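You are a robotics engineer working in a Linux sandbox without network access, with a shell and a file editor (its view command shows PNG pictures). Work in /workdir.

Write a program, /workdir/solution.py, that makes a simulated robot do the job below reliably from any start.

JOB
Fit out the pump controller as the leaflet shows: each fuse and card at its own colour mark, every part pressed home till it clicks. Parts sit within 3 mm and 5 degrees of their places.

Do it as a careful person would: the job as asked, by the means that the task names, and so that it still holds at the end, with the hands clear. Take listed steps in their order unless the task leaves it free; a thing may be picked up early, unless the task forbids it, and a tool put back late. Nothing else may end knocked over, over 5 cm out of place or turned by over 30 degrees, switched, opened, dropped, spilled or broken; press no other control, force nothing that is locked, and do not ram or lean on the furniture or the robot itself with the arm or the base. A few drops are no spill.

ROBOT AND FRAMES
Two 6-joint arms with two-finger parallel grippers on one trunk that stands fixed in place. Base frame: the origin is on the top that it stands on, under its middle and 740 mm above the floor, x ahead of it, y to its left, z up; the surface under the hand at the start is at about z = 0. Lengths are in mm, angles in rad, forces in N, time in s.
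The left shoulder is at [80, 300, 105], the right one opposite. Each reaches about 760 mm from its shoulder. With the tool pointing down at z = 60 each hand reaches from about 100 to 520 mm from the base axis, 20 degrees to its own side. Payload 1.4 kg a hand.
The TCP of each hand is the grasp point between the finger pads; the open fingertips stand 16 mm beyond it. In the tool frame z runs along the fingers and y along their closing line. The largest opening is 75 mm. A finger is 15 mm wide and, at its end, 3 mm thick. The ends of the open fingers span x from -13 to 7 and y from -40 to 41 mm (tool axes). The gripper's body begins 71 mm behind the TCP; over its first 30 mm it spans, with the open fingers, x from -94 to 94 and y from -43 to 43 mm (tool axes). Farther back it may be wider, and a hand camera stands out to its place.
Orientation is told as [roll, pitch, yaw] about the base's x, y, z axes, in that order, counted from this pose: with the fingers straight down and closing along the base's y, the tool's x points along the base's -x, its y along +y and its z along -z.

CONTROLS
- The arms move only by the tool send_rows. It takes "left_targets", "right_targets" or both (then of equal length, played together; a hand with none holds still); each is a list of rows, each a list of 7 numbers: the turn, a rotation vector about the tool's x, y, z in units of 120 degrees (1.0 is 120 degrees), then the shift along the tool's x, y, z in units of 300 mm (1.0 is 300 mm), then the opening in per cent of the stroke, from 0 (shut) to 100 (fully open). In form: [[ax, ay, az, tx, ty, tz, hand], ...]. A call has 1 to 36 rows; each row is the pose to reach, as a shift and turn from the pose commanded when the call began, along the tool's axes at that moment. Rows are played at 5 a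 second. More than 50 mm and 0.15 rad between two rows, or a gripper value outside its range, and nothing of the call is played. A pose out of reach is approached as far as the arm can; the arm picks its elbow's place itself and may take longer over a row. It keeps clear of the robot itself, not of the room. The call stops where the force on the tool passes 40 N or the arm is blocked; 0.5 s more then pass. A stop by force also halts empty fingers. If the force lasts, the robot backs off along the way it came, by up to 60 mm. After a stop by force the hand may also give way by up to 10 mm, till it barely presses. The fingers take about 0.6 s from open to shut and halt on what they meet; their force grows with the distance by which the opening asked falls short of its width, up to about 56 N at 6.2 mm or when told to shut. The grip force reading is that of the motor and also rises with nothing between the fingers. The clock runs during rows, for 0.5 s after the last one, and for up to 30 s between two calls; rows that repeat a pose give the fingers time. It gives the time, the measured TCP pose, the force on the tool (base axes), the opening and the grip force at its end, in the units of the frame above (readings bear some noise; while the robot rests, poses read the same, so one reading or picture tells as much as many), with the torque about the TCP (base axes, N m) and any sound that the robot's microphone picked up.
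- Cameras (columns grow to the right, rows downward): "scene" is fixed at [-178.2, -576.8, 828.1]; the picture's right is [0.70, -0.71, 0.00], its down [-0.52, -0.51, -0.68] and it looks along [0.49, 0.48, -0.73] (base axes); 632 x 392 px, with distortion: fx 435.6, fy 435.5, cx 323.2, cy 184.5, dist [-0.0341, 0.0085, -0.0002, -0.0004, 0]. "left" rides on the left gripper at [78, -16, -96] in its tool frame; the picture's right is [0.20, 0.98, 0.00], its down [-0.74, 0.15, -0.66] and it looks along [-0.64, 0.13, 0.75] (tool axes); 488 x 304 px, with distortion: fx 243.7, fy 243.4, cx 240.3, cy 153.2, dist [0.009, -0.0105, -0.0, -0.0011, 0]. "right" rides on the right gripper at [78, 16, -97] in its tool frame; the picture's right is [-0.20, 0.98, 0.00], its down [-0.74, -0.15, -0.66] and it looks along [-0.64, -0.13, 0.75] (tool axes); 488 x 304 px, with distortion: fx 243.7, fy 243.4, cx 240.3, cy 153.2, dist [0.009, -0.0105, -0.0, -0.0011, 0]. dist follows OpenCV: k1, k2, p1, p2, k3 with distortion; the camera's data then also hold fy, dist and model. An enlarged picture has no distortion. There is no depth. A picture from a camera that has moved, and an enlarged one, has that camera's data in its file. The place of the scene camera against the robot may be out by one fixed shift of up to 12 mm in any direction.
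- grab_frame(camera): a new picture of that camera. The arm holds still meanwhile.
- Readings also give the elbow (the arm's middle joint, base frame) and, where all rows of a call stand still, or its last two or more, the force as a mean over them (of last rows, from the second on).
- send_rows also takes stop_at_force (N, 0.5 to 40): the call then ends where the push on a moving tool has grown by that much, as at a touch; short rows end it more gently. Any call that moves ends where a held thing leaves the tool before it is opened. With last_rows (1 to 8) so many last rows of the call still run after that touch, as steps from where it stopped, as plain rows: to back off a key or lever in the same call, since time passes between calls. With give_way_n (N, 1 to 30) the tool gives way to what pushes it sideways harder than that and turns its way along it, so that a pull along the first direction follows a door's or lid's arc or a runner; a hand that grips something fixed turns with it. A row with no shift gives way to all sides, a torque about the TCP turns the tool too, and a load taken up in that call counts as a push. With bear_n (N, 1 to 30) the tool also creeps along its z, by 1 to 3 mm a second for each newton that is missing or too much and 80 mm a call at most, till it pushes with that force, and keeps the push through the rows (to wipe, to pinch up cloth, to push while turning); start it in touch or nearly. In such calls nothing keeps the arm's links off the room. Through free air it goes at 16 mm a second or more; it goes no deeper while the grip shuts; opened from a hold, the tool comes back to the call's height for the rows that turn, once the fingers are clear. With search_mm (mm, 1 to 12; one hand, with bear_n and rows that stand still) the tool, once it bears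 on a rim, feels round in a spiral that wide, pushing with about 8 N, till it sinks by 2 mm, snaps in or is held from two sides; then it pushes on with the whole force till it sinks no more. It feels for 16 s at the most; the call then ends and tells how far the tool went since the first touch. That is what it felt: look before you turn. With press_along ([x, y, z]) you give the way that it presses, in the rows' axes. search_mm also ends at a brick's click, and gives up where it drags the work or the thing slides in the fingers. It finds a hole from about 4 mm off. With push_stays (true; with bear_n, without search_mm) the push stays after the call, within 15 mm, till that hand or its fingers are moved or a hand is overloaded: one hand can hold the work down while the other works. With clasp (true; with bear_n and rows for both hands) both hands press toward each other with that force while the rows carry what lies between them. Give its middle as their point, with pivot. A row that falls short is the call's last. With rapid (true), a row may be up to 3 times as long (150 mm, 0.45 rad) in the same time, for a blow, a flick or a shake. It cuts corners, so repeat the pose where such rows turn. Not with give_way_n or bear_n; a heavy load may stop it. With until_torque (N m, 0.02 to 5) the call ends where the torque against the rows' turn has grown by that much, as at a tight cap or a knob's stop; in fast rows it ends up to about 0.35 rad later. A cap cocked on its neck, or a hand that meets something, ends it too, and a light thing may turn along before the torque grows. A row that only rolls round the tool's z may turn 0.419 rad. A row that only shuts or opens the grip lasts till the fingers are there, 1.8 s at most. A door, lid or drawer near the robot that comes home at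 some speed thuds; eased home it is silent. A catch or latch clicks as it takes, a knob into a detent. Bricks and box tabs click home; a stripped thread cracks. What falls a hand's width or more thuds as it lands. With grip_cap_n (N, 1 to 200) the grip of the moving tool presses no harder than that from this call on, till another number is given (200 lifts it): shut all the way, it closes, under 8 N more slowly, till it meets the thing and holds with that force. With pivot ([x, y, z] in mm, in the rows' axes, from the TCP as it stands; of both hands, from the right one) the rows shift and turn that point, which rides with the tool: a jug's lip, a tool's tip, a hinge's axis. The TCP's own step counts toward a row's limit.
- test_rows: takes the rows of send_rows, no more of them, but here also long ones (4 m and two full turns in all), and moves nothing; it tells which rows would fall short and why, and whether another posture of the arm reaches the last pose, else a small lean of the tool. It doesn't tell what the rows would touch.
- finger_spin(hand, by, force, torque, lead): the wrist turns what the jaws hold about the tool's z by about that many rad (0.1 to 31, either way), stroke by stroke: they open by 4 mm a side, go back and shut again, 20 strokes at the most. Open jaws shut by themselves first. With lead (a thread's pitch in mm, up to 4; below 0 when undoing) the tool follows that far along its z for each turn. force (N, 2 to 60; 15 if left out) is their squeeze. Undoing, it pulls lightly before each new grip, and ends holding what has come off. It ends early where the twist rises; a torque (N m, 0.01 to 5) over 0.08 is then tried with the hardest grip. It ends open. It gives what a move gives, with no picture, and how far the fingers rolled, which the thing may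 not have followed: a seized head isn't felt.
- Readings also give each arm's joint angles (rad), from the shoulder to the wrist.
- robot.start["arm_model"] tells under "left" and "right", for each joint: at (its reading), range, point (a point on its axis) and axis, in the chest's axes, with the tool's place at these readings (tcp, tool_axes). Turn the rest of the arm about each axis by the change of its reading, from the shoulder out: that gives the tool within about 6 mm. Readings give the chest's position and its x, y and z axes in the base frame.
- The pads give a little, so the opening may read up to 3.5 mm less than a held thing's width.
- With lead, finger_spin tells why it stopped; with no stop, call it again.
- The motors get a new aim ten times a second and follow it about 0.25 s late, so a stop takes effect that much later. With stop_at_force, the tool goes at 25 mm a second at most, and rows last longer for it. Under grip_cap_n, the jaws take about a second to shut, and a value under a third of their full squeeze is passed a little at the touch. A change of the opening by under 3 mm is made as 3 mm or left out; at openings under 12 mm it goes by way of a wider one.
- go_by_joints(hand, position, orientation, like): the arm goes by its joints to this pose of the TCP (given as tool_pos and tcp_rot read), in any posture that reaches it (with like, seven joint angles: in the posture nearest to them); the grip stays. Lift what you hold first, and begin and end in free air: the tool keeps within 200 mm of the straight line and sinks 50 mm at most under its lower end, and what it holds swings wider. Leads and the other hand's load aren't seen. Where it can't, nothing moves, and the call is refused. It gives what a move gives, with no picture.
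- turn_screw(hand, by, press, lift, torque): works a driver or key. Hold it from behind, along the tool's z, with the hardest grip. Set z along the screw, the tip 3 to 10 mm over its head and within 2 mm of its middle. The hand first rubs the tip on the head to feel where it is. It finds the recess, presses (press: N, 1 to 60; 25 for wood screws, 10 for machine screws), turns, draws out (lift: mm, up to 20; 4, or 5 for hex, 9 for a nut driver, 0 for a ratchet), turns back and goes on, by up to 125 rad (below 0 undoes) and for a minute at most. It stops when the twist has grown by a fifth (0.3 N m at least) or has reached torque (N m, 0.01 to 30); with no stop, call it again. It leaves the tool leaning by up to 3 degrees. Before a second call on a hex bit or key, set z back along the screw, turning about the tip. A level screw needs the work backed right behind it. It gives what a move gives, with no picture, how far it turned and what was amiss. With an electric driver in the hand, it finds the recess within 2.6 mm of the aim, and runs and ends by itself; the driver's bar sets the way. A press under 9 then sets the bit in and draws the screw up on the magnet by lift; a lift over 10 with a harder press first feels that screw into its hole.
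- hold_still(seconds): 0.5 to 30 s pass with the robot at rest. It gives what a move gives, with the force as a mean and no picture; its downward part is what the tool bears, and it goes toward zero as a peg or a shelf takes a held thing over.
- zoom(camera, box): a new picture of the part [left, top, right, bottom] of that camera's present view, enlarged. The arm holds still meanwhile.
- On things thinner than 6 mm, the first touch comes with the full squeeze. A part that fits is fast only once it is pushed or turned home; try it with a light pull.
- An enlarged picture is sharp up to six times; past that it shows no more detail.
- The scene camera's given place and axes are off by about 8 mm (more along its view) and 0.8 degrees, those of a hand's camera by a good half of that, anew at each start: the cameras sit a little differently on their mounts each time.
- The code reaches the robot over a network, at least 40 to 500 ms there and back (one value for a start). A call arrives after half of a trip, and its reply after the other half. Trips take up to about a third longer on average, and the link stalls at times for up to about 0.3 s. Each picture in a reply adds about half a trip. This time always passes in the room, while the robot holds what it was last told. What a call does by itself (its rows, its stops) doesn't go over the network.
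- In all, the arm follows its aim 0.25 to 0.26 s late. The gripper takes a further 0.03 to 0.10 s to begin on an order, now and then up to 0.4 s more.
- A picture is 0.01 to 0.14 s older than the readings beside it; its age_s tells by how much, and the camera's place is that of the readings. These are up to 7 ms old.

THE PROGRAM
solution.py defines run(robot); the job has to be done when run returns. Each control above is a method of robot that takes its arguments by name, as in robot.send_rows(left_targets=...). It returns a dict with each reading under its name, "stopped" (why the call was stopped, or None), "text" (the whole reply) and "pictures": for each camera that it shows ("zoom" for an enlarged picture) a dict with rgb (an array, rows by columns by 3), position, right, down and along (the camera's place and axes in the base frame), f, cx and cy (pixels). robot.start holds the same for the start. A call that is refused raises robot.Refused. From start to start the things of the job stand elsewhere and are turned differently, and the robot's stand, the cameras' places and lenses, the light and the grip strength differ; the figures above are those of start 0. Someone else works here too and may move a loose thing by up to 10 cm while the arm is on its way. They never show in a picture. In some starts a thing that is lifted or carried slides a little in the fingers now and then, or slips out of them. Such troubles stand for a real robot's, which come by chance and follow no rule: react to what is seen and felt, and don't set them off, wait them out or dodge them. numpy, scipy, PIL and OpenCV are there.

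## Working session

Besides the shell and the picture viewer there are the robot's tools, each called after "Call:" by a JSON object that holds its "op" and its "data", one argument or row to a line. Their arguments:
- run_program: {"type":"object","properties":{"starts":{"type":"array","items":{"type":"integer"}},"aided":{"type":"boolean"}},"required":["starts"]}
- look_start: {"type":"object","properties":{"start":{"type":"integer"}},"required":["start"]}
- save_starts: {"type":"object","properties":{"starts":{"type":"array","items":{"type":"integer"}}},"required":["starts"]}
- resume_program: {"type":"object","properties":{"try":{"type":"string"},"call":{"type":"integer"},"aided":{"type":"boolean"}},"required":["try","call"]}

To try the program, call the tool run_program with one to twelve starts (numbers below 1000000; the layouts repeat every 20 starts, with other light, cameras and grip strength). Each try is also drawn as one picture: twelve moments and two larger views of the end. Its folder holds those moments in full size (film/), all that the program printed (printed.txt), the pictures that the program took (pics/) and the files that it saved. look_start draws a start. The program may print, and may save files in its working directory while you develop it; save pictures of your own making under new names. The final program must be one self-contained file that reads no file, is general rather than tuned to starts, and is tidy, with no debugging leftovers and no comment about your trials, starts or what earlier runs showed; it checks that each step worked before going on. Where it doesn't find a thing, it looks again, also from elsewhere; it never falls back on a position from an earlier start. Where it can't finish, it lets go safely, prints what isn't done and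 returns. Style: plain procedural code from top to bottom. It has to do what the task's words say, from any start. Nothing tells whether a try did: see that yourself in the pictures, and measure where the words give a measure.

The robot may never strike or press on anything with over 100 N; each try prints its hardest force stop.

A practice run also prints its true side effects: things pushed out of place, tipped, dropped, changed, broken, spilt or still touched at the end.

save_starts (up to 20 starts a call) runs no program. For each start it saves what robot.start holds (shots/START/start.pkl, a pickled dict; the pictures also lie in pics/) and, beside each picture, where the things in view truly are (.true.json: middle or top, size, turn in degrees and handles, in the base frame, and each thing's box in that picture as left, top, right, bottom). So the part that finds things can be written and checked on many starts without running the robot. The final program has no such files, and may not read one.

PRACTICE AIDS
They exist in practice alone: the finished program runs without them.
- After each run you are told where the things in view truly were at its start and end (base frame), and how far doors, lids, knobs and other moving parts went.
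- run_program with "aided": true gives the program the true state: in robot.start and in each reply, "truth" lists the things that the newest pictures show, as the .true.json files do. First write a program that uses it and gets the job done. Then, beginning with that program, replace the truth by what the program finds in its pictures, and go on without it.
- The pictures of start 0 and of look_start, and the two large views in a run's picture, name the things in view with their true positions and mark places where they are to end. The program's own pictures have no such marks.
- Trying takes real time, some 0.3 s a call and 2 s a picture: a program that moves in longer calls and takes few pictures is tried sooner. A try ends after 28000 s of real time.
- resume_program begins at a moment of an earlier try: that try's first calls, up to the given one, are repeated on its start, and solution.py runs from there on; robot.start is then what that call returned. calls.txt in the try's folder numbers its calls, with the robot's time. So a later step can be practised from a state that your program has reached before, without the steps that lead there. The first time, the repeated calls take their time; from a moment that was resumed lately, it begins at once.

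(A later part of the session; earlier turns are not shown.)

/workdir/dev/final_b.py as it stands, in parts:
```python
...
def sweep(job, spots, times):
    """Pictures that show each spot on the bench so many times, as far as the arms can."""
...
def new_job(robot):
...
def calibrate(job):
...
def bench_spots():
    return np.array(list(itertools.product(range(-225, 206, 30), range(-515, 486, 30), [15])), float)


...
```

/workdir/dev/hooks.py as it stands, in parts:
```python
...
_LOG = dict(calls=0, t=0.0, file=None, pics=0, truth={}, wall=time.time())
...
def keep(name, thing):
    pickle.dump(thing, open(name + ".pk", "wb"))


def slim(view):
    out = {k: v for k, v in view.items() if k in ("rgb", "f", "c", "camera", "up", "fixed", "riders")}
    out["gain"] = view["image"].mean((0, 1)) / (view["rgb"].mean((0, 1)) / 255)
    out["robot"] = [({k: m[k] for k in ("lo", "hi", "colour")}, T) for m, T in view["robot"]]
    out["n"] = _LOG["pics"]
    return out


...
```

View /workdir/v/s1.png

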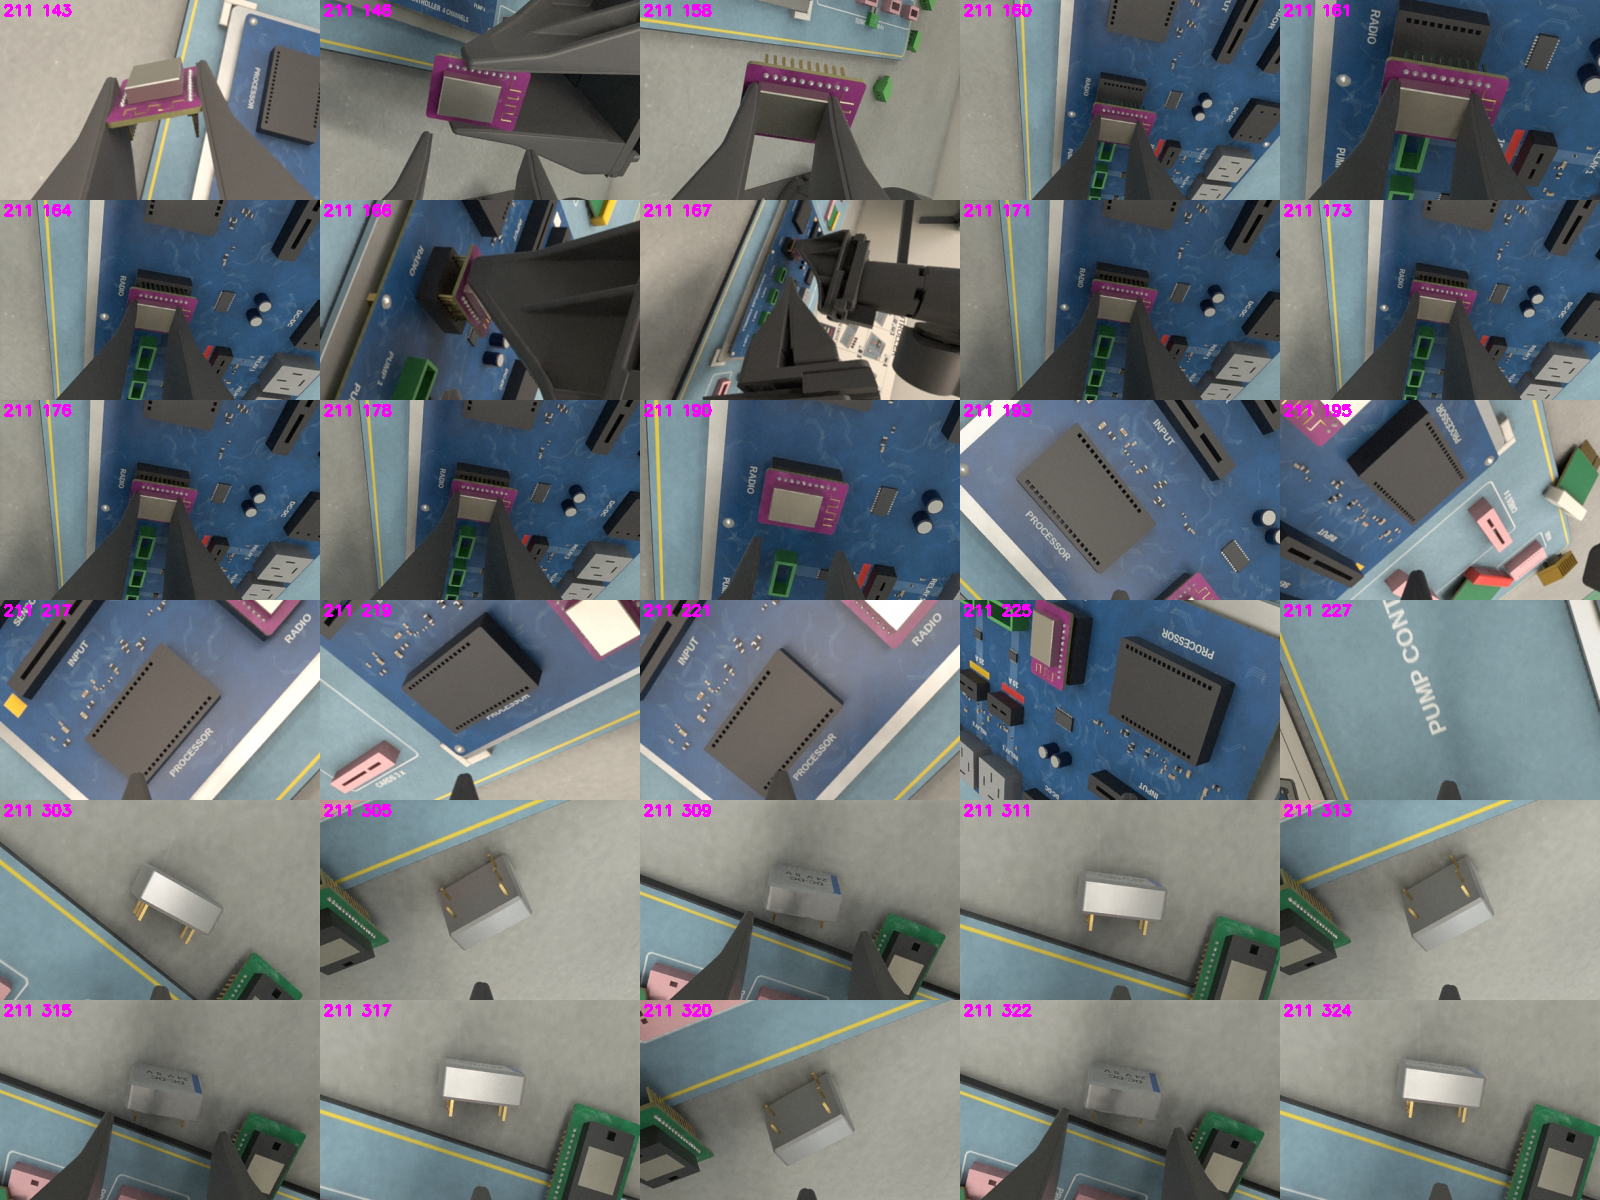

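View /workdir/v/s2.png

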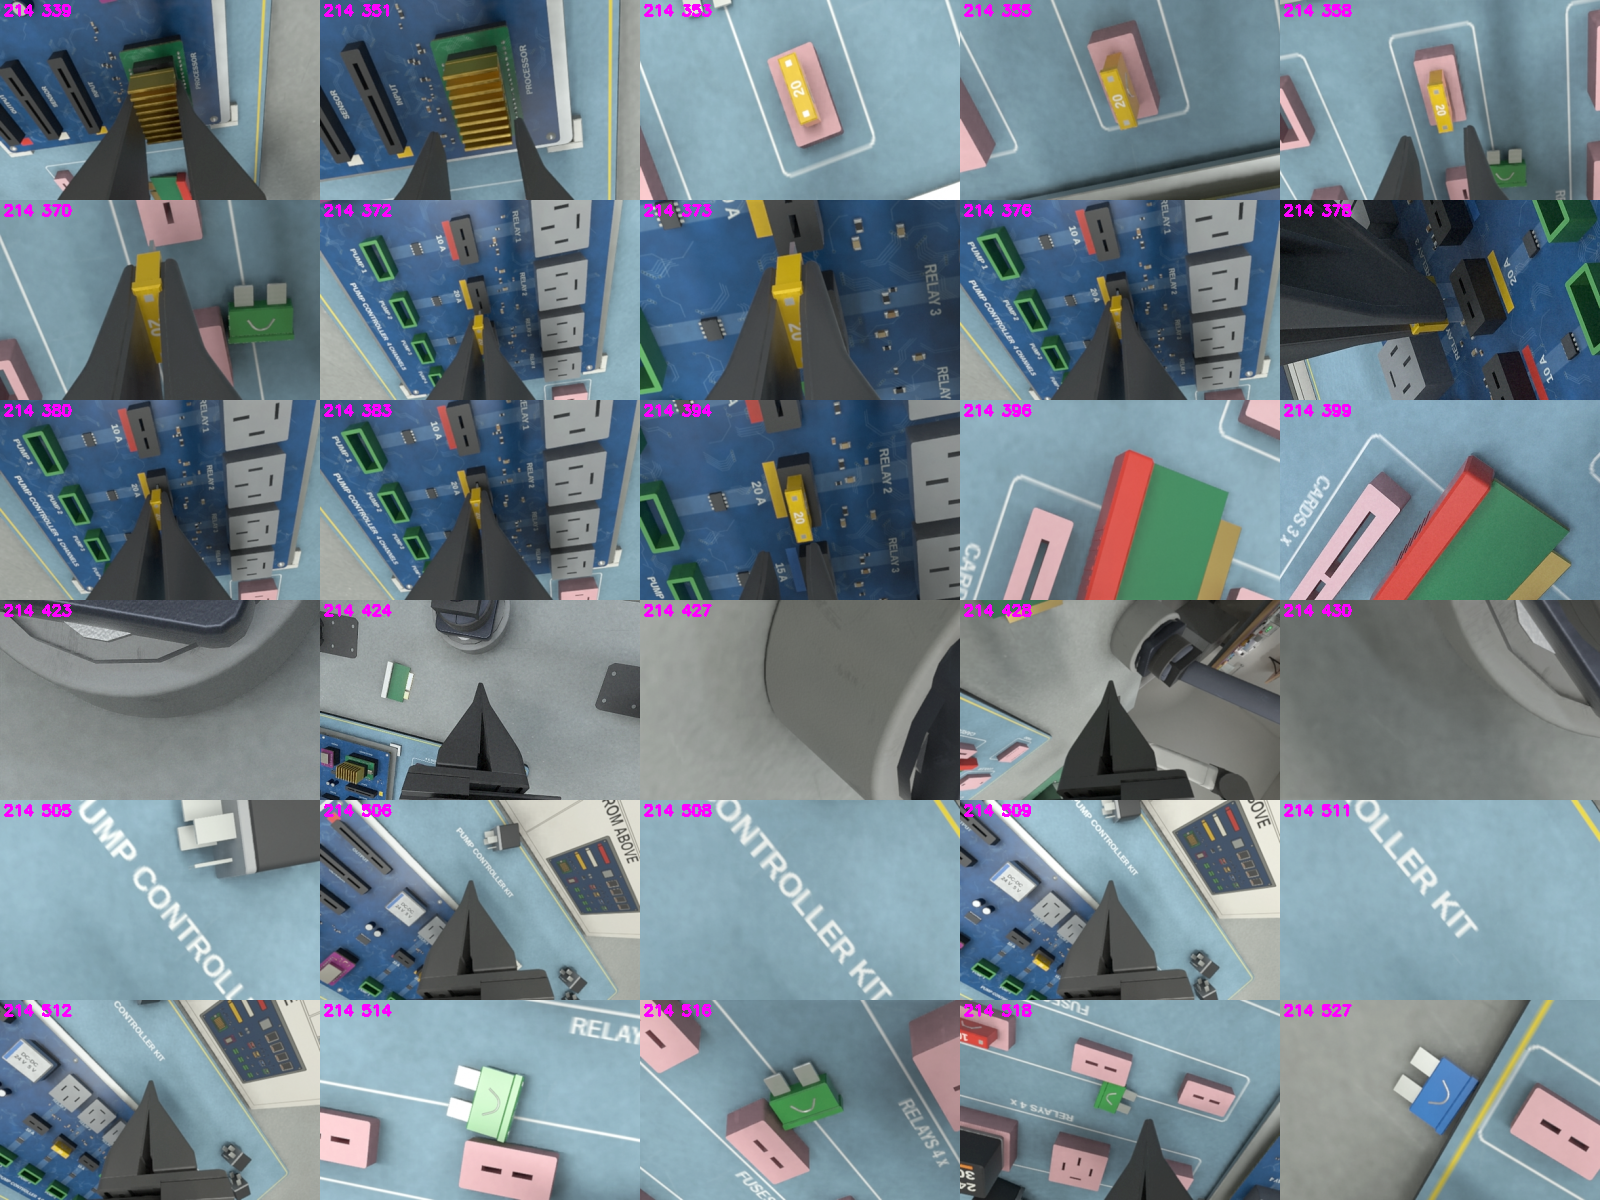

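View /workdir/v/s3.png

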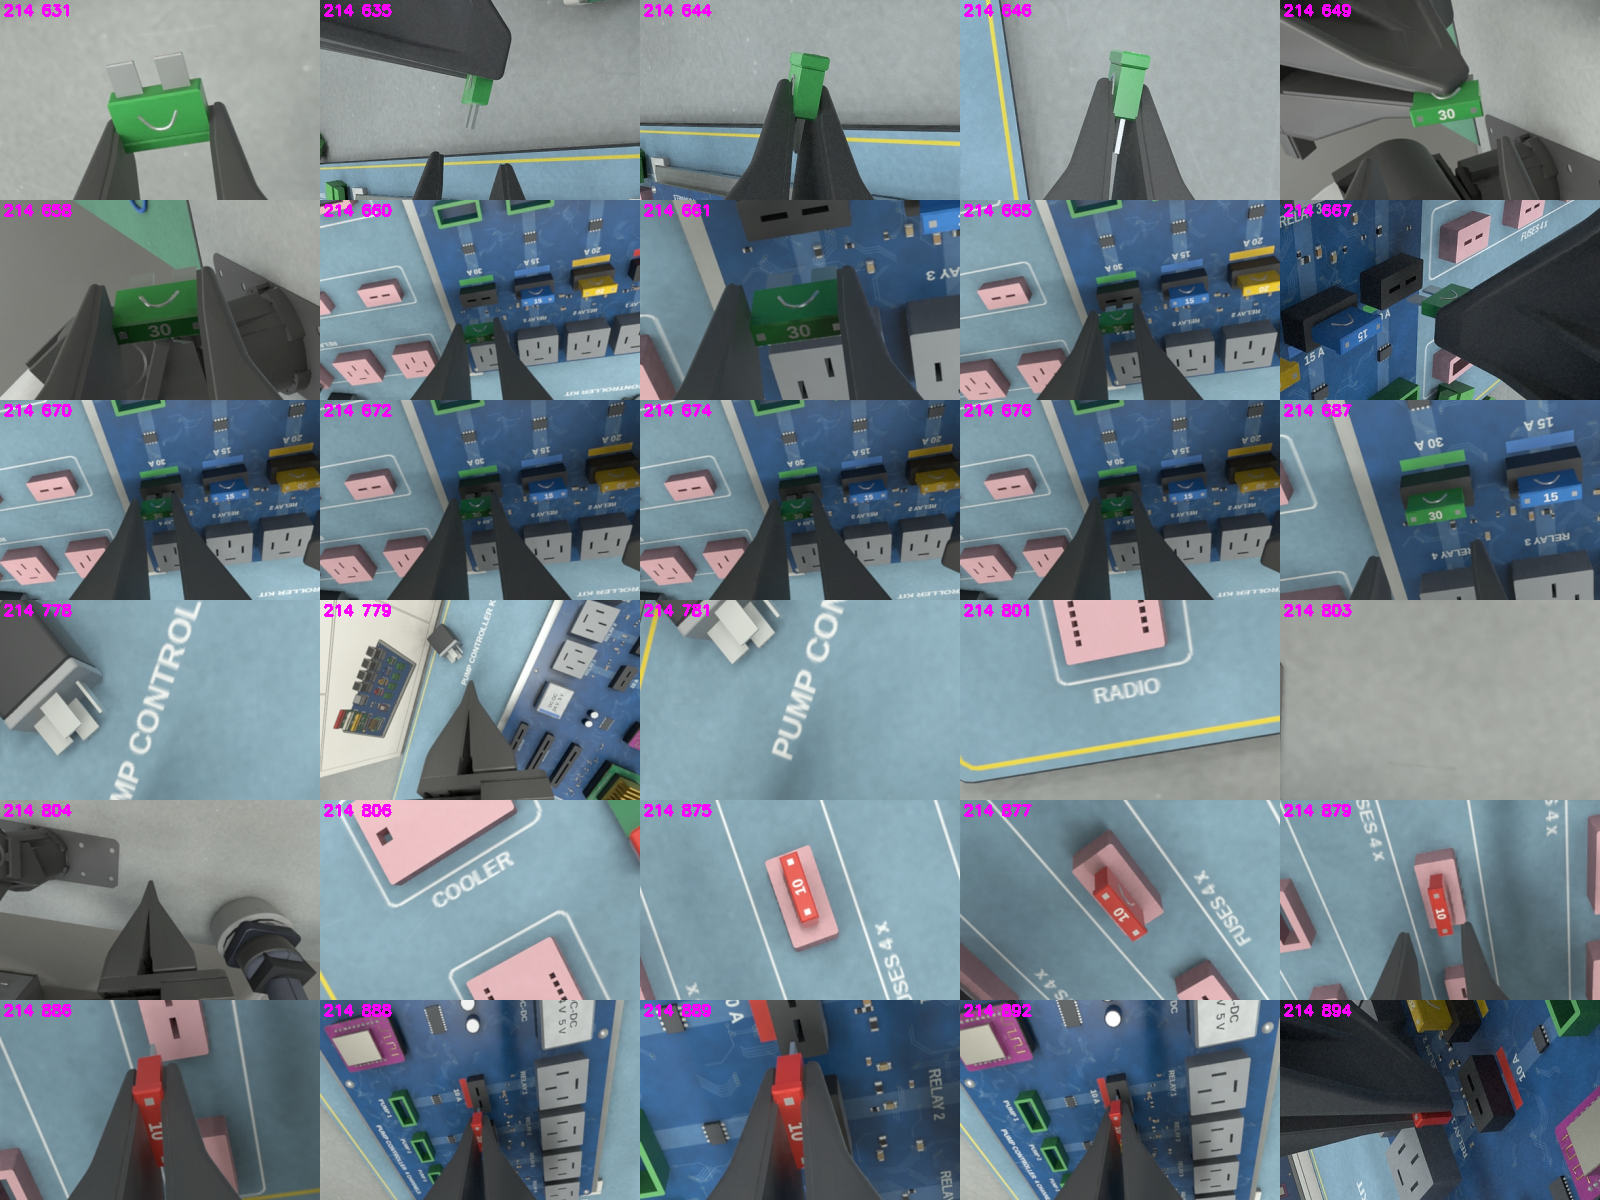

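```bash
cd /workdir && grep -n "TRIES" solution.py | head -3 && sed -n 1705,1813p solution.py && ls dev src
```

```text
2543:TRIES = 14
2600:        while waiting := [part for part in job["parts"] if part["model"]["kind"] == kind and not part["home"] and part["tries"] < TRIES]:
MAP_POINTS = np.stack(np.meshgrid(*map(np.arange, *BENCH, [MAP_CELL] * 2), [13.0], indexing="ij"), -1)[:, :, 0]
MAP_POINTS[(np.abs(MAP_POINTS[..., :2]) < (85, 145)).all(2), 2] += 16
TELLING = {"wireless": "purple", "converter": "metal", "processor": "card", "cooler": "brass", "plug": "green", "relay": "black",
           **{colour + " fuse": colour for colour in FUSE_COLOURS}, **{colour + " card": "card" for colour in CARD_COLOURS}}
LOOKALIKES = {"converter": "relay", "green fuse": "plug", "processor": "white card"}


def sharpness(view, points):
    """Pixels per mm at points on the bench; 0 where the view does not show them."""
    local = apply(inverse(view["camera"]), points)
    distance = np.linalg.norm(local, axis=-1)
    shown = cv2.remap(view["open"], np.float32(project(view, local) / 2 - 0.25).reshape(len(points), -1, 2), None, cv2.INTER_NEAREST)
    return shown.reshape(distance.shape) * (local[..., 2] > 40) * view["f"] / distance * (view["camera"][2, 3] / distance)


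def colour_maps(views, colours):
    """Maps of the bench: for each colour, how well it fits what the known things do not explain; and where edges are unexplained."""
    total, weight = 0, 0.1
    for view in views:
        worth = np.minimum(sharpness(view, MAP_POINTS), 1.5)[..., None] ** 3
        votes = np.maximum(evidence(view, [list(COLOURS).index(colour) for colour in colours]), 0)
        pixels = project(view, apply(inverse(view["camera"]), MAP_POINTS)) / 2 - 0.25
        total, weight = total + worth * np.dstack([sample(layer, pixels) for layer in (*cv2.split(votes), view["busy"])]), weight + worth
    return dict(zip(colours + ["edges"], np.moveaxis(total / weight, -1, 0)))


def likely_places(job, layer, name, count):
    size = np.sort(MODELS[name]["size"])[1]
    bench = ((MAP_POINTS[..., 0] < 210) | (np.abs(MAP_POINTS[..., 1]) > 250)) & (MAP_POINTS[..., 0] > -295)
    heat = cv2.GaussianBlur(layer * bench, (0, 0), size / 3 / MAP_CELL)
    for arm in job["arms"].values():
        heat[(np.abs(MAP_POINTS - apply(job["stand"], arm["foot"][:3, 3])) < (52, 112, 99)).all(2)] = 0
    places = []
    while len(places) < count and heat.max() > 0.08:
        places.append(MAP_POINTS.reshape(-1, 3)[heat.argmax()])
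        heat[np.linalg.norm(MAP_POINTS - places[-1], axis=2) < size * 0.8 + 4] = 0
    return places


def best_views(views, place, count):
    round_it = place + 7 * np.array(list(itertools.product(range(-2, 3), range(-2, 3), [0])))
    worth = np.array([scales.mean() * np.mean(scales > 0) ** 3 for scales in (sharpness(view, round_it) for view in views)])
    return [views[i] for i in np.argsort(-worth)[:count] if worth[i] > 0.5 * worth.max()]


def explain(view, model, T):
    """Count a part among the known things of a view."""
    local = inverse(view["camera"]) @ T
    flat = project(view, apply(local, model["skin"])) / 2 - 0.25
    if apply(local, model["middle"])[2] > 40:
        mask = np.zeros(view["known"].shape, np.uint8)
        cv2.fillConvexPoly(mask, cv2.convexHull(np.int32(flat + 0.5)), 1)
        tone = view["tone"][mask > 0]
        view["known"][mask > 0] = np.max([view["known"][mask > 0]] + [likelihood(tone, colour) for colour in np.unique(model["colour"])], 0)
        view["busy"][cv2.dilate(mask, np.ones((7, 7))) > 0] = 0
        view["things"] = view["things"] + [(model, T)]


def convincing(fit):
    return fit["colour"] > 0.55 and fit["support"] > 0.28 or fit["colour"] > -0.35 and fit["support"] > 0.46


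def spot_some(job, views, missing, by_edges):
    """Give these parts the best places that the views show; the plainest go first."""
    names = [part["name"] for part in missing]
    maps = colour_maps(views, sorted({TELLING[name] for name in names}))
    guesses = []
    for name in dict.fromkeys(names):
        places = likely_places(job, maps["edges"], name, len(names) + 4) if by_edges else []
        places += likely_places(job, maps[TELLING[name]], name, sum(TELLING[other] == TELLING[name] for other in names) + 3 - by_edges)
        guesses += [dict(name=name, place=place) for place in places]
        guesses += [dict(name=name, place=np.array(top), holder=True) for kind, top, _ in HOLDERS if kind == MODELS[name]["kind"]]
    refuted = [(part["name"], place) for part in missing for place in part["refuted"]]
    guesses = leads = [dict(guess, worth=np.inf, promise=0, stale=True) for guess in guesses
                       if not any(name == guess["name"] and np.linalg.norm((place - guess["place"])[:2]) < 12 for name, place in refuted)]
    while guesses:
        guess = max(guesses, key=lambda each: each["worth"])
        model = MODELS[guess["name"]]
        if guess["stale"]:
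            shown = best_views(views, guess["place"], 2)
            fits = shown and ([refine(shown, model, shift(guess["place"]))] if "holder" in guess
                              else identify(shown, guess["name"], guess["place"], 4))
            fits = [fit for fit in fits if fit["colour"] > 0.3 or convincing(fit)]
            guess.update(fits[0] if fits else dict(worth=0), stale=False)
            guess["promise"] = max(guess["promise"], guess["worth"])
            continue
        if guess["worth"] < 100:
            break
        next(part for part in missing if part["name"] == guess["name"] and part["T"] is None)["T"] = guess["T"]
        for view in views:
            explain(view, model, guess["T"])
        wanted = [part["name"] for part in missing if part["T"] is None]
        guesses = [each for each in guesses if each is not guess and each["name"] in wanted]
        for each in guesses:
            reach = np.linalg.norm(model["size"]) + np.linalg.norm(MODELS[each["name"]]["size"])
            each["stale"] |= np.linalg.norm(each["place"] - guess["place"]) < reach / 2
    for part in missing:
        part["leads"] = [guess["place"] for guess in sorted(leads, key=lambda each: -each["promise"])
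                         if guess["name"] == part["name"] and (guess["promise"] > 30 or "holder" not in guess)]


def spot_parts(job, views):
    """Find the parts that have no place. The converter is as grey as the bench, so it is sought among what the others leave."""
    for last in (False, True):
        missing = [part for part in job["parts"] if part["T"] is None and (last or part["name"] != "converter")]
        if missing and views:
            spot_some(job, views, missing, last)


dev:
PP2.pkl
__pycache__
a.txt
arms.pkl
around.py
b.txt
base.py
bl.py
bl2.py
board.pkl
bundle.py
bundle2.py
cov.py
cov2.py
cv1.py
e1.py
e10.py
e11.py
e12.py
e13.py
e14.py
e2.py
e3.py
e4.py
e5.py
e6.py
e7.py
e8.py
e9.py
ed.py
endsheet.py
f.py
fake.py
final_a.py
final_b.py
fingfit.py
fitparts.py
found.pkl
groups.pkl
hooks.py
ins.py
inspect_end.py
jq.py
kin1.py
kit4.pkl
kitfit.pkl
kitfit.py
kitfit2.pkl
kitfit2.py
kitfit3.pkl
kitfit3.py
kitfit4.py
kreg.py
labels.py
lateviews.py
lay12.pk
lay2.pk
lay4.pk
lay8.pk
lib.py
lint.py
loc0.pkl
loc0.py
loc1.pkl
loc1.py
m1.py
m2.py
m3.py
m4.py
m5.py
mat.pkl
model0.py
mounts.pkl
mv.py
n.sh
o.png
o12.png
o2.png
o4.png
o8.png
oor.py
ortho.py
own.pk
own.py
own2.py
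own3.py
own4.py
own5.py
own6.py
ownp.pk
part.py
parts0.py
pu.py
pv.py
q.py
q1.py
r30.py
r31.py
r32.py
r33.py
rel.py
replay.py
rl.py
rl2.py
rp
run4.sh
s12.txt
s2.txt
sag.py
scams.pkl
searches.py
sh.py
sim.py
sim12
sim2
sol015.py
src_bak1
src_bak2
src_bak3
src_bak4
src_bak5
src_bak6
src_bak7
st.py
stations.pkl
sub.py
sum.py
t.py
t1.py
t2.py
t3.py
t4.py
th.py
tone0.py
tp.py
tr.py
truth4.pk
truths.py
ts.py
tsh.py
tw.py
vis.py
where.py
wig.py
x1.py
x2.py
x3.py
x4.py
x5.py
x6.py
x_push.py

src:
a_geom.py
b_kit.py
c_vision.py
d_parts.py
e_find.py
f_arm.py
g_space.py
h_move.py
i_look.py
j_grasp.py
k_survey.py
l_plan.py
m_work.py
n_seat.py
z_main.py
```

```bash
cd /workdir && cat build.py && echo ------- && cat dev/replay.py && echo ------- && cat dev/hooks.py | head -150
```

```text
import sys,glob,re
main=sys.argv[1] if len(sys.argv)>1 else None
files=sorted(f for f in glob.glob('/workdir/src/*.py') )
s='\n\n'.join(open(f).read() for f in files)
if main=='final':
    s=re.sub(r'(?m)^ *(note|snap)\(.*\n','',s)
else:
    s='import os\nos.environ["OPENBLAS_NUM_THREADS"]=os.environ["OMP_NUM_THREADS"]="1"\n'+s
    for m in sys.argv[1:]: s+='\n\n'+open(m).read()
    s+=open('/workdir/dev/hooks.py').read()
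open('/workdir/solution.py','w').write(s); compile(s,'solution.py','exec'); print(len(s.splitlines()),'lines')
-------
import sys,os,glob,json,pickle,cv2,numpy as np
run,sol=sys.argv[1],sys.argv[2]
D=f'/workdir/runs/{run}'; W=f'/workdir/dev/rp/{run}'; os.makedirs(W,exist_ok=True); os.chdir(W); os.environ['NOTEFILE']='1'
f=open(D+'/log.pk','rb'); L=[]
try:
    while True: L.append(pickle.load(f))
except EOFError: pass
pics=sorted(glob.glob(D+'/pics/*zoom*.png'))
class R:
    class Refused(Exception): pass
    start=L[0]; i=0; p=0
    def __getattr__(s,name):
        def call(**k):
            if k.get('bear_n',0)>30: raise R.Refused('31')
            R.i+=1
            if R.i>=len(L): raise SystemExit
            n,kk,r=L[R.i]
            if n!=name: print('diverged',R.i); raise SystemExit
            if n=='zoom':
                d=json.load(open(pics[R.p][:-3]+'json')); d['rgb']=cv2.imread(pics[R.p])[...,::-1].copy(); R.p+=1; r=dict(r,pictures=dict(zoom=d))
            return r
        return call
g={'__name__':'sol'}; exec(open(sol).read(),g)
old=g['spot_parts']; cnt=[0]
def spot(job,views):
    out=[]
    for v in views:
        s=g['slim'](v); s['rgb']=cv2.imencode('.png',s['rgb'])[1]; out.append(s)
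    pickle.dump((out,[p['T'] for p in job['parts']],{h:{k:v for k,v in a.items() if k!='part'} for h,a in job['arms'].items()},job['stand']),open(f'{D}/sweep{cnt[0]}.pk','wb')); cnt[0]+=1
    if len(sys.argv)>3 and cnt[0]>=int(sys.argv[3]): raise SystemExit
    old(job,views)
g['spot_parts']=spot
g['run'](R())
-------


# ---- development hooks
import pickle, time, sys, os, traceback, resource
np.set_printoptions(precision=2, suppress=True, linewidth=200)
_LOG = dict(calls=0, t=0.0, file=None, pics=0, truth={}, wall=time.time())


def note(*items):
    if _LOG["file"] is None:
        _LOG["file"] = open("notes.txt", "w") if "/runs/" in os.getcwd() or os.environ.get("NOTEFILE") or not os.getcwd().startswith("/workdir/dev") else sys.stdout
    print("%4d %6.1f p%d" % (_LOG["calls"], _LOG["t"], _LOG["pics"]), *["%.2f" % x if isinstance(x, (float, np.floating)) else x for x in items], file=_LOG["file"], flush=True)


class Logged:
    def __init__(self, robot):
        self.robot, self.start, self.Refused = robot, robot.start, robot.Refused
        self.file = open("log.pk", "wb")
        pickle.dump(robot.start, self.file)

    def __getattr__(self, name):
        def call(**k):
            if _LOG["t"] > _LOG.get("limit", 4500):
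                raise TimeoutError("dev limit")
            r = getattr(self.robot, name)(**k)
            _LOG["calls"] += 1
            _LOG["t"] = r.get("time_s", _LOG["t"])
            _LOG["pics"] += name == "zoom"
            for t in r.get("truth", []):
                _LOG["truth"][t["name"], tuple(t["centre"])] = t
            pickle.dump((name, k, {a: b for a, b in r.items() if a != "pictures"}), self.file)
            self.file.flush()
            if r.get("stopped") and "stop_at_force" not in k:
                note("STOPPED", r["stopped"][:110])
            if r.get("heard"):
                note("HEARD", r["heard"])
            for key in r:
                if "leant" in key or "out of reach" in key:
                    note("WARN", key)
            return r
        return call


def keep(name, thing):
    pickle.dump(thing, open(name + ".pk", "wb"))


def slim(view):
    out = {k: v for k, v in view.items() if k in ("rgb", "f", "c", "camera", "up", "fixed", "riders")}
    out["gain"] = view["image"].mean((0, 1)) / (view["rgb"].mean((0, 1)) / 255)
    out["robot"] = [({k: m[k] for k in ("lo", "hi", "colour")}, T) for m, T in view["robot"]]
    out["n"] = _LOG["pics"]
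    return out


def snap(tag, view, model, T):
    local = inverse(view["camera"]) @ T
    im = view["rgb"].copy()
    for u, v in outline(view, staged(dict(model, riders=view["riders"]), local, placed(view["things"], view["camera"])), 0, 5)["pixels"]:
        cv2.circle(im, (int(u + .5), int(v + .5)), 1, (255, 255, 0), -1)
    os.makedirs("snaps", exist_ok=True)
    cv2.imwrite("snaps/%03d_%s.jpg" % (_LOG["pics"], tag), im[..., ::-1])
    with open("views.pk", "ab") as f:
        out = slim(view); out["rgb"] = cv2.imencode(".png", out["rgb"])[1]
        pickle.dump((tag, next(k for k in MODELS if MODELS[k] is model), T, out, [(next(k for k in MODELS if MODELS[k] is m), P) for m, P in view["things"] if "kind" in m]), f)


_run = run


def run(robot):
    try:
        _run(Logged(robot))
    except TimeoutError:
        note("time limit")
    except Exception:
        note(traceback.format_exc())
        print(traceback.format_exc()[-600:])
    note("cpu", time.process_time(), "wall", time.time() - _LOG["wall"], "MB", resource.getrusage(resource.RUSAGE_SELF).ru_maxrss / 1024)
```

```bash
cd /workdir && cat src/i_look.py | head -220
```

```text
# ---------------------------------------------------------------- taking pictures

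HAND_PICTURE = np.array([488.0, 304.0])
LINK_MASKS = (solid(block("hidden", 0, 0, 88, 214, 0, 8) + block("hidden", 4, 0, 100, 90, 0, 140)),
              solid(block("hidden", 132, 0, 360, 104, -50, 50)), solid(block("hidden", 126, 0, 350, 104, -50, 105)),
              solid([("hidden", (-115, -50, -290), (0, 50, -81))]), solid([("hidden", HAND_BOXES[2, 0], HAND_BOXES[2, 1])]))
STAND_MASK = solid(block("hidden", -15, 20, 120, 120, 0, 90))


def view_of(picture):
    image = cv2.GaussianBlur(picture["rgb"].astype(np.float32) / 255, (0, 0), 0.7)
    return dict(rgb=picture["rgb"], image=image, f=picture["f"], c=np.array([picture["cx"], picture["cy"]]))


def set_camera(view, camera):
    view.update(camera=camera, up=camera[2, :3])


def robot_masks(job, arm, margin, bare=None):
    """The robot's own body, as it may show in this arm's camera; one arm's hand may be left bare.

    The links' masks are roomy, so one that is right by the lens would hide far too much."""
    links, hands = [(STAND_MASK, arm["stand"])], []
    for each in job["arms"].values():
        base, T = base_pose(each, each["state"]), tool_pose(each)
        q = each["q"] + each["state"][6:12]
        points = linkage(q)[0]
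        links += [(LINK_MASKS[0], each["stand"] @ each["foot"])]
        links += [(LINK_MASKS[i], base @ pose(spun(2, q[0]) @ spun(1, q[1:i + 1].sum()), points[i])) for i in (1, 2)[:2 - (each is arm)]]
        hands += [(hand_mask(round(each["width"] * 2) / 2, margin if each is arm else 4), T)] * (each is not bare)
        hands += [(mask, T) for mask in LINK_MASKS[3:] if each is not arm]
    eye = apply(tool_pose(arm), arm["mount"][:3, 3])
    return hands + [(mask, T) for mask, T in links if box_gap(apply(inverse(T), eye), mask["lo"], mask["hi"]).min() > 25]


def part_pose(job, part):
    for arm in job["arms"].values():
        if arm["part"] is part:
            return tool_pose(arm) @ arm["in_hand"]
    return part["T"]


def other_parts(job, *but):
    return [(part["model"], part_pose(job, part)) for part in job["parts"]
            if part["T"] is not None and all(part is not each for each in but)]


def finger_line(view, T, width):
    """Points on the fingers' contours that the hand's camera sees."""
    eye, points, ways = inverse(T)[:3, 3], [], []
    z = -FINGER_DEPTH[:8]
    back, front, thick = finger_section(z)
    for side in (-1, 1):
        runs = [np.c_[front, side * (width / 2 + thick), z][1:], np.array([(7, side * (width / 2 + y), 16) for y in (0.3, 1.4)])]
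        if width > 10 and width / 2 - side * eye[1] > 8:
            runs.append(np.c_[np.r_[5, back], side * (width / 2 + 2.33 * np.maximum(-np.r_[16, z], 0) / 34), np.r_[16, z]][::-1])
        for run in runs:
            for a, b in zip(run, run[1:]):
                points += [a + (b - a) * share for share in (0.15, 0.38, 0.62, 0.85)]
                ways += [unit(b - a) * side] * 4
    points = np.array(points)
    pixels = project(view, apply(T, points))
    across = unit(project(view, apply(T, points + 0.1 * np.array(ways))) - pixels)[:, ::-1] * (1, -1)
    return dict(points=points, pixels=pixels, across=across, change=np.full(points.shape, 0.35))


def measure_mount(job, arm):
    """Find where the camera sits on the hand, from the fingertips at three openings."""
    shots = []
    for opening in (75, 42, 15):
        send(job, arm, [np.eye(4)] * 3, opening)
        shots.append((picture_of(job, arm, np.array([245, 138]), np.array([250, 156])), arm["width"]))

    def seen(state):
        return inverse(mount_pose(arm, state))

    anchor, H = sensitivity(arm, seen, TIP)
    offsets, contrast = np.array(list(itertools.product(np.arange(-14, 14.1, 1.4), repeat=3))), 0
    for view, width in shots:
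        contour = finger_line(view, anchor, width)
        light = np.log(cv2.GaussianBlur(view["image"], (0, 0), 1.5).max(2) + 0.05)
        pixels = project(view, apply(anchor, contour["points"] + offsets[:, None]))
        step = sample(light, pixels + contour["across"] * 4) - sample(light, pixels - contour["across"] * 4)
        contrast = contrast + np.clip(step, -0.5, 0.5).sum((1, 2))
    T, prior = anchor @ shift(offsets[contrast.argmax()]), np.linalg.inv(H @ arm["doubt"] @ H.T)
    for reach in (6, 4, 3, 2, 2):
        contours = [finger_line(view, T, width) for view, width in shots]
        rows = np.concatenate([edge_rows(view, T, contour, TIP) for (view, _), contour in zip(shots, contours)])
        offset, clear = np.concatenate([match_edges(view, contour, reach) for (view, _), contour in zip(shots, contours)], 1)
        step, info = robust_step(rows, offset, clear ** 2, reach, prior, departure(anchor, T, TIP))
        T = nudge(T, step, TIP)
    support = np.mean(clear * np.exp(-0.5 * (offset - rows @ step) ** 2))
    note("mount", arm["name"], support, departure(anchor, T, TIP))
    if support > 0.35:
        learn(arm, seen, TIP, dict(T=T, info=info))
    return support > 0.35


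def locate(job, arm, view, model=KIT):
    """Fit the kit, or the board alone, to a picture and teach the arm's filter with it."""
    def seen(state):
        return inverse(tool_pose(arm, state=state) @ mount_pose(arm, state))

    forget(arm)
    pivot = apply(tool_pose(arm), TIP)
    anchor, H = sensitivity(arm, seen, pivot)
    doubt = H @ arm["doubt"] @ H.T
    set_camera(view, inverse(anchor))
    others = placed(robot_masks(job, arm, 1.5) + other_parts(job), view["camera"])
    blur = view["f"] * (np.sqrt(np.trace(doubt[:3, :3])) + np.sqrt(np.trace(doubt[3:, 3:])) / 200)
    T, reach = anchor, int(np.clip(2 * blur, 3, 12))
    if blur > 6 and view["f"] < 300:
        T = inverse(best_turn(view, [(KIT, anchor)] + others, min(13, 2 * blur / view["f"] / DEG))) @ anchor
    reaches = [r for r in (12, 9, 6, 4) if r <= reach] + [3, 2, 2]
    fit = fit_edges([(view, np.eye(4), others)], model, T, np.linalg.inv(doubt), reaches, pivot, anchor)
    step = departure(anchor, fit["T"], pivot)
    good = fit["support"] > 0.36 and fit["count"] > (25 if arm["fixes"] else 300) and step @ np.linalg.solve(doubt, step) < 150
    note("fix", arm["name"], good, fit["support"], fit["count"], blur, step[:3] / DEG, step[3:])
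    if good:
        learn(arm, seen, pivot, fit)
        arm.update(fixes=arm["fixes"] + 1, misses=0)
    elif fit["count"] > 200:
        arm["misses"] += 1
        arm["doubt"] = arm["doubt"] + np.diag(KIT_SLIP ** 2) * (4 ** min(arm["misses"] - 1, 3) - 1)
    set_camera(view, inverse(seen(arm["state"])))
    return good


def balance(arm, view, things):
    """Take the camera's colour cast out of a picture; the mat tells the cast."""
    if len(arm["hues"]) < 9 and view["fixed"]:
        pixels = pixel_grid(view, 9)
        pixels = pixels[cast(view, placed(things, view["camera"]), pixels)["colour"] == MAT]
        if len(pixels) > 100:
            hue = np.median(sample(view["image"], pixels[:, None])[:, 0], 0) / ALBEDO[MAT]
            arm["hues"].append(hue / hue.mean())
    if arm["hues"]:
        view["image"] = view["image"] / np.median(arm["hues"], 0).astype(np.float32)


def picture_of(job, arm, middle=HAND_PICTURE / 2, size=HAND_PICTURE):
    return view_of(job["robot"].zoom(camera=arm["name"], box=np.r_[middle - size / 2, middle + size / 2].tolist())["pictures"]["zoom"])


def glance(job, arm, place=None, span=None, fix=True):
    """A picture by a hand's camera, whole or enlarged round a place; the kit in it tells the arm where it is."""
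    size, middle = HAND_PICTURE, HAND_PICTURE / 2
    if place is not None:
        lens, spot = job["lenses"][arm["name"]], apply(inverse(tool_pose(arm) @ mount_pose(arm)), place)
        size = HAND_PICTURE * np.clip(span * lens["f"] / max(spot[2], 30) / HAND_PICTURE[1], 1 / 6, 1)
        middle = np.clip(project(lens, spot), size / 2, HAND_PICTURE - size / 2)
    view = picture_of(job, arm, middle, size)
    model = BOARD if place is not None and (np.abs(place[:2]) < BOARD_SIZE / 2).all() else KIT
    view["fixed"] = fix and (locate(job, arm, view, model) or place is not None and locate(job, arm, picture_of(job, arm), model))
    set_camera(view, tool_pose(arm) @ mount_pose(arm))
    return view


def photograph(job, arm, place=None, span=None, subjects=(), fix=True):
    """A picture that is ready for finding parts in it. If the other hand holds the subject, its fingers ride with that."""
    view, other = glance(job, arm, place, span, fix), other_arm(job, arm)
    holder = other if any(other["part"] is part for part in subjects) else None
    view["robot"] = robot_masks(job, arm, 1.5 if place is None else 0.6, holder)
    view["things"] = [(KIT, np.eye(4))] + view["robot"] + other_parts(job, *subjects)
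    view["riders"] = [(hand_mask(round(holder["width"] * 2) / 2, 0.6), inverse(holder["in_hand"]))] if holder else []
    balance(arm, view, view["things"])
    background(view, view["things"], [(hand_mask(round(holder["width"]), 5), tool_pose(holder))] if holder else [])
    return view


def find_kit(start):
    """The robot's frame in the kit's frame, roughly, from the scene camera."""
    picture = start["pictures"]["scene"]
    camera = camera_pose(picture)
    K = np.array([[picture["f"], 0, picture["cx"]], [0, picture.get("fy", picture["f"]), picture["cy"]], [0, 0, 1]])
    image = cv2.undistort(picture["rgb"], K, np.array(picture.get("dist", np.zeros(5)), float))
    view = view_of(dict(picture, rgb=image))
    x, y = np.meshgrid(np.arange(-116, 206, 8.0), np.arange(-380, 381, 8.0))
    above = dict(f=2000.0, c=np.zeros(2), up=-EZ)
    hit = cast(above, [(KIT, pose(DOWN, (0, 0, 2000)))], np.c_[-x.ravel(), y.ravel()])
    points, wanted = np.c_[x.ravel(), y.ravel(), 2000 - hit["depth"]], tones(shaded(above, hit))
    tone = tones(cv2.GaussianBlur(view["image"], (0, 0), 1.0))
    tone -= np.median(tone.reshape(-1, 3), 0) - tones(ALBEDO[TABLE] * 0.85)
    best = np.array([330.0, 0, 0])
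    for spans, counts, skip in (((80, 440, 0.2), (9, 45, 5), 5), ((14, 14, 0.06), (8, 8, 7), 1)):
        places = best + np.array(list(itertools.product(*map(np.linspace, np.negative(spans), spans, counts))))
        kits = inverse(camera) @ np.array([pose(turn(yaw * EZ), (a, b, 0)) for a, b, yaw in places])
        seen = sample(tone, project(view, apply(kits, points[::skip])))
        bare = np.exp(-0.5 * ((seen - tones(ALBEDO[TABLE]))[..., :2] ** 2).sum(2))
        best = places[(np.exp(-0.25 * ((seen - wanted[::skip]) ** 2).sum(2)) - bare).sum(1).argmax()]
    return inverse(pose(turn(best[2] * EZ), (best[0], best[1], 0)))


def in_sight(job, arm, cameras, points):
    """For each camera pose and point: pixels per mm on the bench there, or 0 where the shut fingers or the frame hide it."""
    lens = job["lenses"][arm["name"]]
    local = apply(inverse(cameras), points)
    u, v = np.moveaxis(project(lens, local), -1, 0)
    tip = project(lens, apply(inverse(mount_pose(arm)), TIP))
    free = (u > 25) & (u < 463) & (v > 22) & (v < 250) & (v < tip[1] - 25 + 1.1 * np.abs(u - tip[0])) & (local[..., 2] > 60)
    distance = np.linalg.norm(local, axis=-1)
    return free * lens["f"] / distance * (cameras[..., 2, 3, None] / distance) ** 1.5


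def lookouts(job, arm, count, heights):
    """Random postures from which the camera looks down on the bench."""
    chance = job["chance"]
    q = chance.uniform((-1.5, -2.5, 0.6, 0.2, -1.1, -1.95), (1.5, -0.6, 2.5, 1.72, 1.1, 1.95), (count, 6))
    T = tool_pose(arm, q)
    cameras = T @ mount_pose(arm)
    keep = (cameras[:, 2, 3] > heights[0]) & (cameras[:, 2, 3] < heights[1]) & (cameras[:, 2, 2] < -0.7)
    keep[keep] = lowest_point(arm, T[keep]) > TRAVEL_HEIGHT + (10 if arm["fixes"] else 40)
    other = other_arm(job, arm)
    keep[keep] = np.minimum(room_gap(arm, q[keep]), arms_gap(arm, q[keep], other, tucked(0.3 * SIDES[other["name"]])) - 40) > 25
    return q[keep], cameras[keep]


def first_fix(job, arm):
    """Look at the backplane till the arm knows where it is."""
    board = np.array(list(itertools.product(range(-90, 91, 30), range(-240, 241, 40), [20])), float)
```

```bash
cd /workdir && cat src/z_main.py | tail -30 && cat dev/ts.py | head -60 && sed -n '/^def identify/,/^def weigh/p' src/e_find.py && sed -n '/^def refine/,/^def /p' src/e_find.py
```

```text
            press_top(job, part, seat)
    note("RESULT", part["name"], part["home"])


def fit_parts(job):
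    """Go through the leaflet's steps. Within a step, what lies on top goes first and what gave trouble goes last."""
    def rank(part):
        return part["tries"], 0 if part["T"] is None else -apply(part["T"], part["model"]["middle"])[2]

    for kind in dict.fromkeys(MODELS[name]["kind"] for name in ORDER):
        if kind == "cooler" and not job["parts"][ORDER.index("processor")]["home"]:
            continue
        while waiting := [part for part in job["parts"] if part["model"]["kind"] == kind and not part["home"] and part["tries"] < TRIES]:
            try_part(job, min(waiting, key=rank))


def run(robot):
    job = new_job(robot)
    if not calibrate(job):
        print("Not done: the controller was not found; nothing was touched.")
        return
    spots = bench_spots()
    spot_parts(job, sweep(job, spots[(np.abs(spots[:, :2]) > (70, 130)).any(1)], 2))
    fit_parts(job)
    for arm in job["arms"].values():
        if arm["part"] is not None:
            put_down(job, arm)
        park(job, arm)
    left = [part["name"] for part in job["parts"] if not part["home"]]
    print("Not fitted: " + ", ".join(left) if left else "All parts are fitted.")
from lib import *
ims=[]
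quiet()
for run in sys.argv[2:]:
    job,V=sweep_of(run); t=time.time(); spot_parts(job,V); lay=load(f'../runs/{run}/lay.pk')
    print(run,'cpu %.0f'%(time.time()-t),'missing',[p['name'] for p in job['parts'] if p['T'] is None],'new',[(p['name'],apply(p['T'],p['model']['middle'])) for p in job['parts'] if p['T'] is not None and not any(T is not None and n==p['name'] and gap(T,p['T'],p['model']['middle'])[0]<4 for n,T in zip(ORDER,lay))], 'leads',job['parts'][1]['leads'][:3])
    pickle.dump([p['T'] for p in job['parts']],open(f'../runs/{run}/lay2.pk','wb'))
def identify(views, name, place, count=6):
    """The best fitting poses of a part near a place, the best first."""
    model, eye = MODELS[name], views[0]["camera"][:3, 3]
    fits = [refine(views, model, lowered(model, T, eye), COARSE) for _, T in rough_poses(views[0], name, place, count)]
    fits += [refine(views, model, shift(top)) for kind, top, _ in HOLDERS
             if kind == model["kind"] and np.linalg.norm((place - top)[:2]) < 25]
    return ranked(model, fits)


def weigh(views, name, place, known):
def refine(views, model, T, reaches=(0.8, 0.5, 0.3)):
    """A lying part's pose fitted to the edges that the views show within so many mm, with its worth in square mm."""
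    shots = shots_of(views, model, T)
    scales = np.array([view["f"] / np.linalg.norm(apply(T, model["middle"]) - view["camera"][:3, 3]) for view in views])
    for stage in np.array_split(reaches, len(reaches) // 3):
        prior = information(8, 4)
        prior[3:, 3:] += np.outer(T[2, :3], T[2, :3]) / 2.0 ** 2
        fit = fit_edges(shots, model, T, prior, np.int32(2 + scales[0] * stage), model["middle"], spacing=3 + scales[0])
        T = fit["T"]
    fit.update(appraise(shots, model, T))
    return dict(fit, worth=fit["score"] / np.sum(scales ** 2) * plausibility(model, T))


def plausibility(model, T):
```

```bash
cd /workdir && cat dev/lib.py && cat > dev/x_sweep.py <<'E'
def run(robot):
    job = new_job(robot)
    calibrate(job)
    spots = bench_spots()
    views = sweep(job, spots[(np.abs(spots[:, :2]) > (70, 130)).any(1)], 2)
    out = []
    for v in views:
        s = slim(v); s["rgb"] = cv2.imencode(".png", s["rgb"])[1]; out.append(s)
    keep("sweep0", (out, [p["T"] for p in job["parts"]], {h: {k: v for k, v in a.items() if k != "part"} for h, a in job["arms"].items()}, job["stand"]))
    keep("truth", _LOG["truth"])
    raise KeyboardInterrupt("survey only: not a job attempt")
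E
ls runs/*/sweep0.pk | wc -l; ls runs/*/lay.pk | wc -l; ls runs/*/sweep0.pk | tr '\n' ' '
```

```text
import sys,glob,os
os.environ["OPENBLAS_NUM_THREADS"]="1"
sys.path.insert(0,'/workdir/dev')
from base import sheet
for f in sorted(glob.glob('/workdir/src/*.py')): exec(compile(open(f).read(),f,'exec'))
if 'run' not in dir(): run=None
exec(open('/workdir/dev/hooks.py').read())
def load(f): return pickle.load(open(f,'rb'))
def calls(run):
    f=open(f'/workdir/runs/{run}/log.pk','rb'); out=[]
    try:
        while True: out.append(pickle.load(f))
    except (EOFError,pickle.UnpicklingError): return out
def fat(s,extra=[]):
    v=dict(s); v['image']=cv2.GaussianBlur(s['rgb'].astype(np.float32)/255,(0,0),0.7)*np.float32(s['gain'])
    v['robot']=[(dict(m,colour=m['colour']*0+HIDDEN,corners=m['lo'][:,None]+CORNERS*(m['hi']-m['lo'])[:,None]),T) for m,T in s['robot']]
    v['riders']=s.get('riders',[]); v['things']=[(KIT,np.eye(4))]+v['robot']+extra; background(v,v['things']); return v
def draw(view,things,S=1,others=[]):
    im=cv2.resize(view['rgb'],None,fx=S,fy=S,interpolation=cv2.INTER_CUBIC); sc=placed(list(things)+list(others),view['camera'])
    for i in range(len(things)):
        for u,v in outline(view,sc,i,2)['pixels']: cv2.circle(im,(int((u+.5)*S),int((v+.5)*S)),0,(255,255,0) if i%2==0 else (255,0,255))
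    return im
def myname(n):
    for k in MODELS:
        if all(w in n for w in k.split()): return k
def crop(view,model,T,size=240,overlay=True,pad=1.15):
    loc=inverse(view['camera'])@T; c=apply(loc,model['middle']); u=project(view,c); r=np.linalg.norm(model['size'])/2*view['f']/np.linalg.norm(c)*pad
    k=size/(2*r); M=np.array([[k,0,size/2-k*u[0]],[0,k,size/2-k*u[1]]])
    im=cv2.warpAffine(view['rgb'],M,(size,size),flags=cv2.INTER_CUBIC)
    im=np.uint8(255*np.clip(im/255*1.15,0,1)**0.8)
    if overlay:
        for p in outline(view,[(model,loc)],0,max(2,5/k))['pixels']:
            a=M@np.r_[p,1]; cv2.circle(im,(int(a[0]+.5),int(a[1]+.5)),0,(255,255,0))
    return im
def sweep_of(run,k=0,known=None):
    S,Ts,arms,stand=load(f'/workdir/runs/{run}/sweep{k}.pk')
    Ts=Ts if known is None else known
    for a in arms.values(): a['part']=None; a.setdefault('misses',0); a.setdefault('stand',stand)
    job=dict(arms=arms,stand=stand,chance=np.random.default_rng(1),parts=[dict(name=name, model=MODELS[name], T=T, place=None, home=False, tries=0, doubts=0, failures=[], leads=[], refuted=[]) for name,T in zip(ORDER,Ts)])
    return job,[fat(dict(s,rgb=cv2.imdecode(s['rgb'],1)),other_parts(job)) for s in S]
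def sub(f,a,b,n=1):
    s=open('/workdir/src/'+f).read(); assert s.count(a)>=1,(f,a); open('/workdir/src/'+f,'w').write(s.replace(a,b,n))
def quiet(keep=lambda a:False):
    old=globals()['note']
    globals()['note']=lambda *a: old(*a) if keep(a) else None
def job_of(run):
    lay=load(f'/workdir/runs/{run}/lay2.pk'); S,Ts,arms,stand=load(f'/workdir/runs/{run}/sweep0.pk')
    for a in arms.values(): a['part']=None; a.setdefault('misses',0); a.setdefault('stand',stand)
    job=dict(arms=arms,stand=stand,chance=np.random.default_rng(1),parts=[dict(name=name, model=MODELS[name], T=T, place=None, home=False, tries=0, doubts=0, failures=[], leads=[], refuted=[]) for name,T in zip(ORDER,lay)])
    for p in job['parts']:
        if p['T'] is not None: settle(p,p['T'],apply(p['T'],p['model']['middle'])+200*EZ)
    return job
def topview(job,c,span=60,size=240):
    cam=pose(DOWN@turn(np.pi/2*EZ)@np.eye(3),(c[0],c[1],5000)); v=dict(f=5000*size/2/span,c=np.full(2,size/2),rgb=np.zeros((size,size,3)),up=cam[2,:3])
    things=[(KIT,np.eye(4))]+[(LINK_MASKS[0],base_pose(a,a['state'])) for a in job['arms'].values()]+other_parts(job)
    hit=cast(v,placed(things,cam),pixel_grid(v,1)); return np.uint8(255*np.clip(shaded(v,hit)*(0.8+(5000-np.minimum(hit['depth'],5000))[:,None]/60),0,1)).reshape(size,size,3)[...,::-1].copy()
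8
34
runs/015_start20/sweep0.pk runs/015_start22/sweep0.pk runs/015_start24/sweep0.pk runs/015_start26/sweep0.pk runs/015_start28/sweep0.pk runs/015_start31/sweep0.pk runs/015_start32/sweep0.pk runs/015_start37/sweep0.pk 
```

```bash
cd /workdir && python build.py final && cmp solution.py dev/final_b.py && echo "src matches final" && python build.py dev/x_sweep.py
```

```text
2617 lines
src matches final
2748 lines
```

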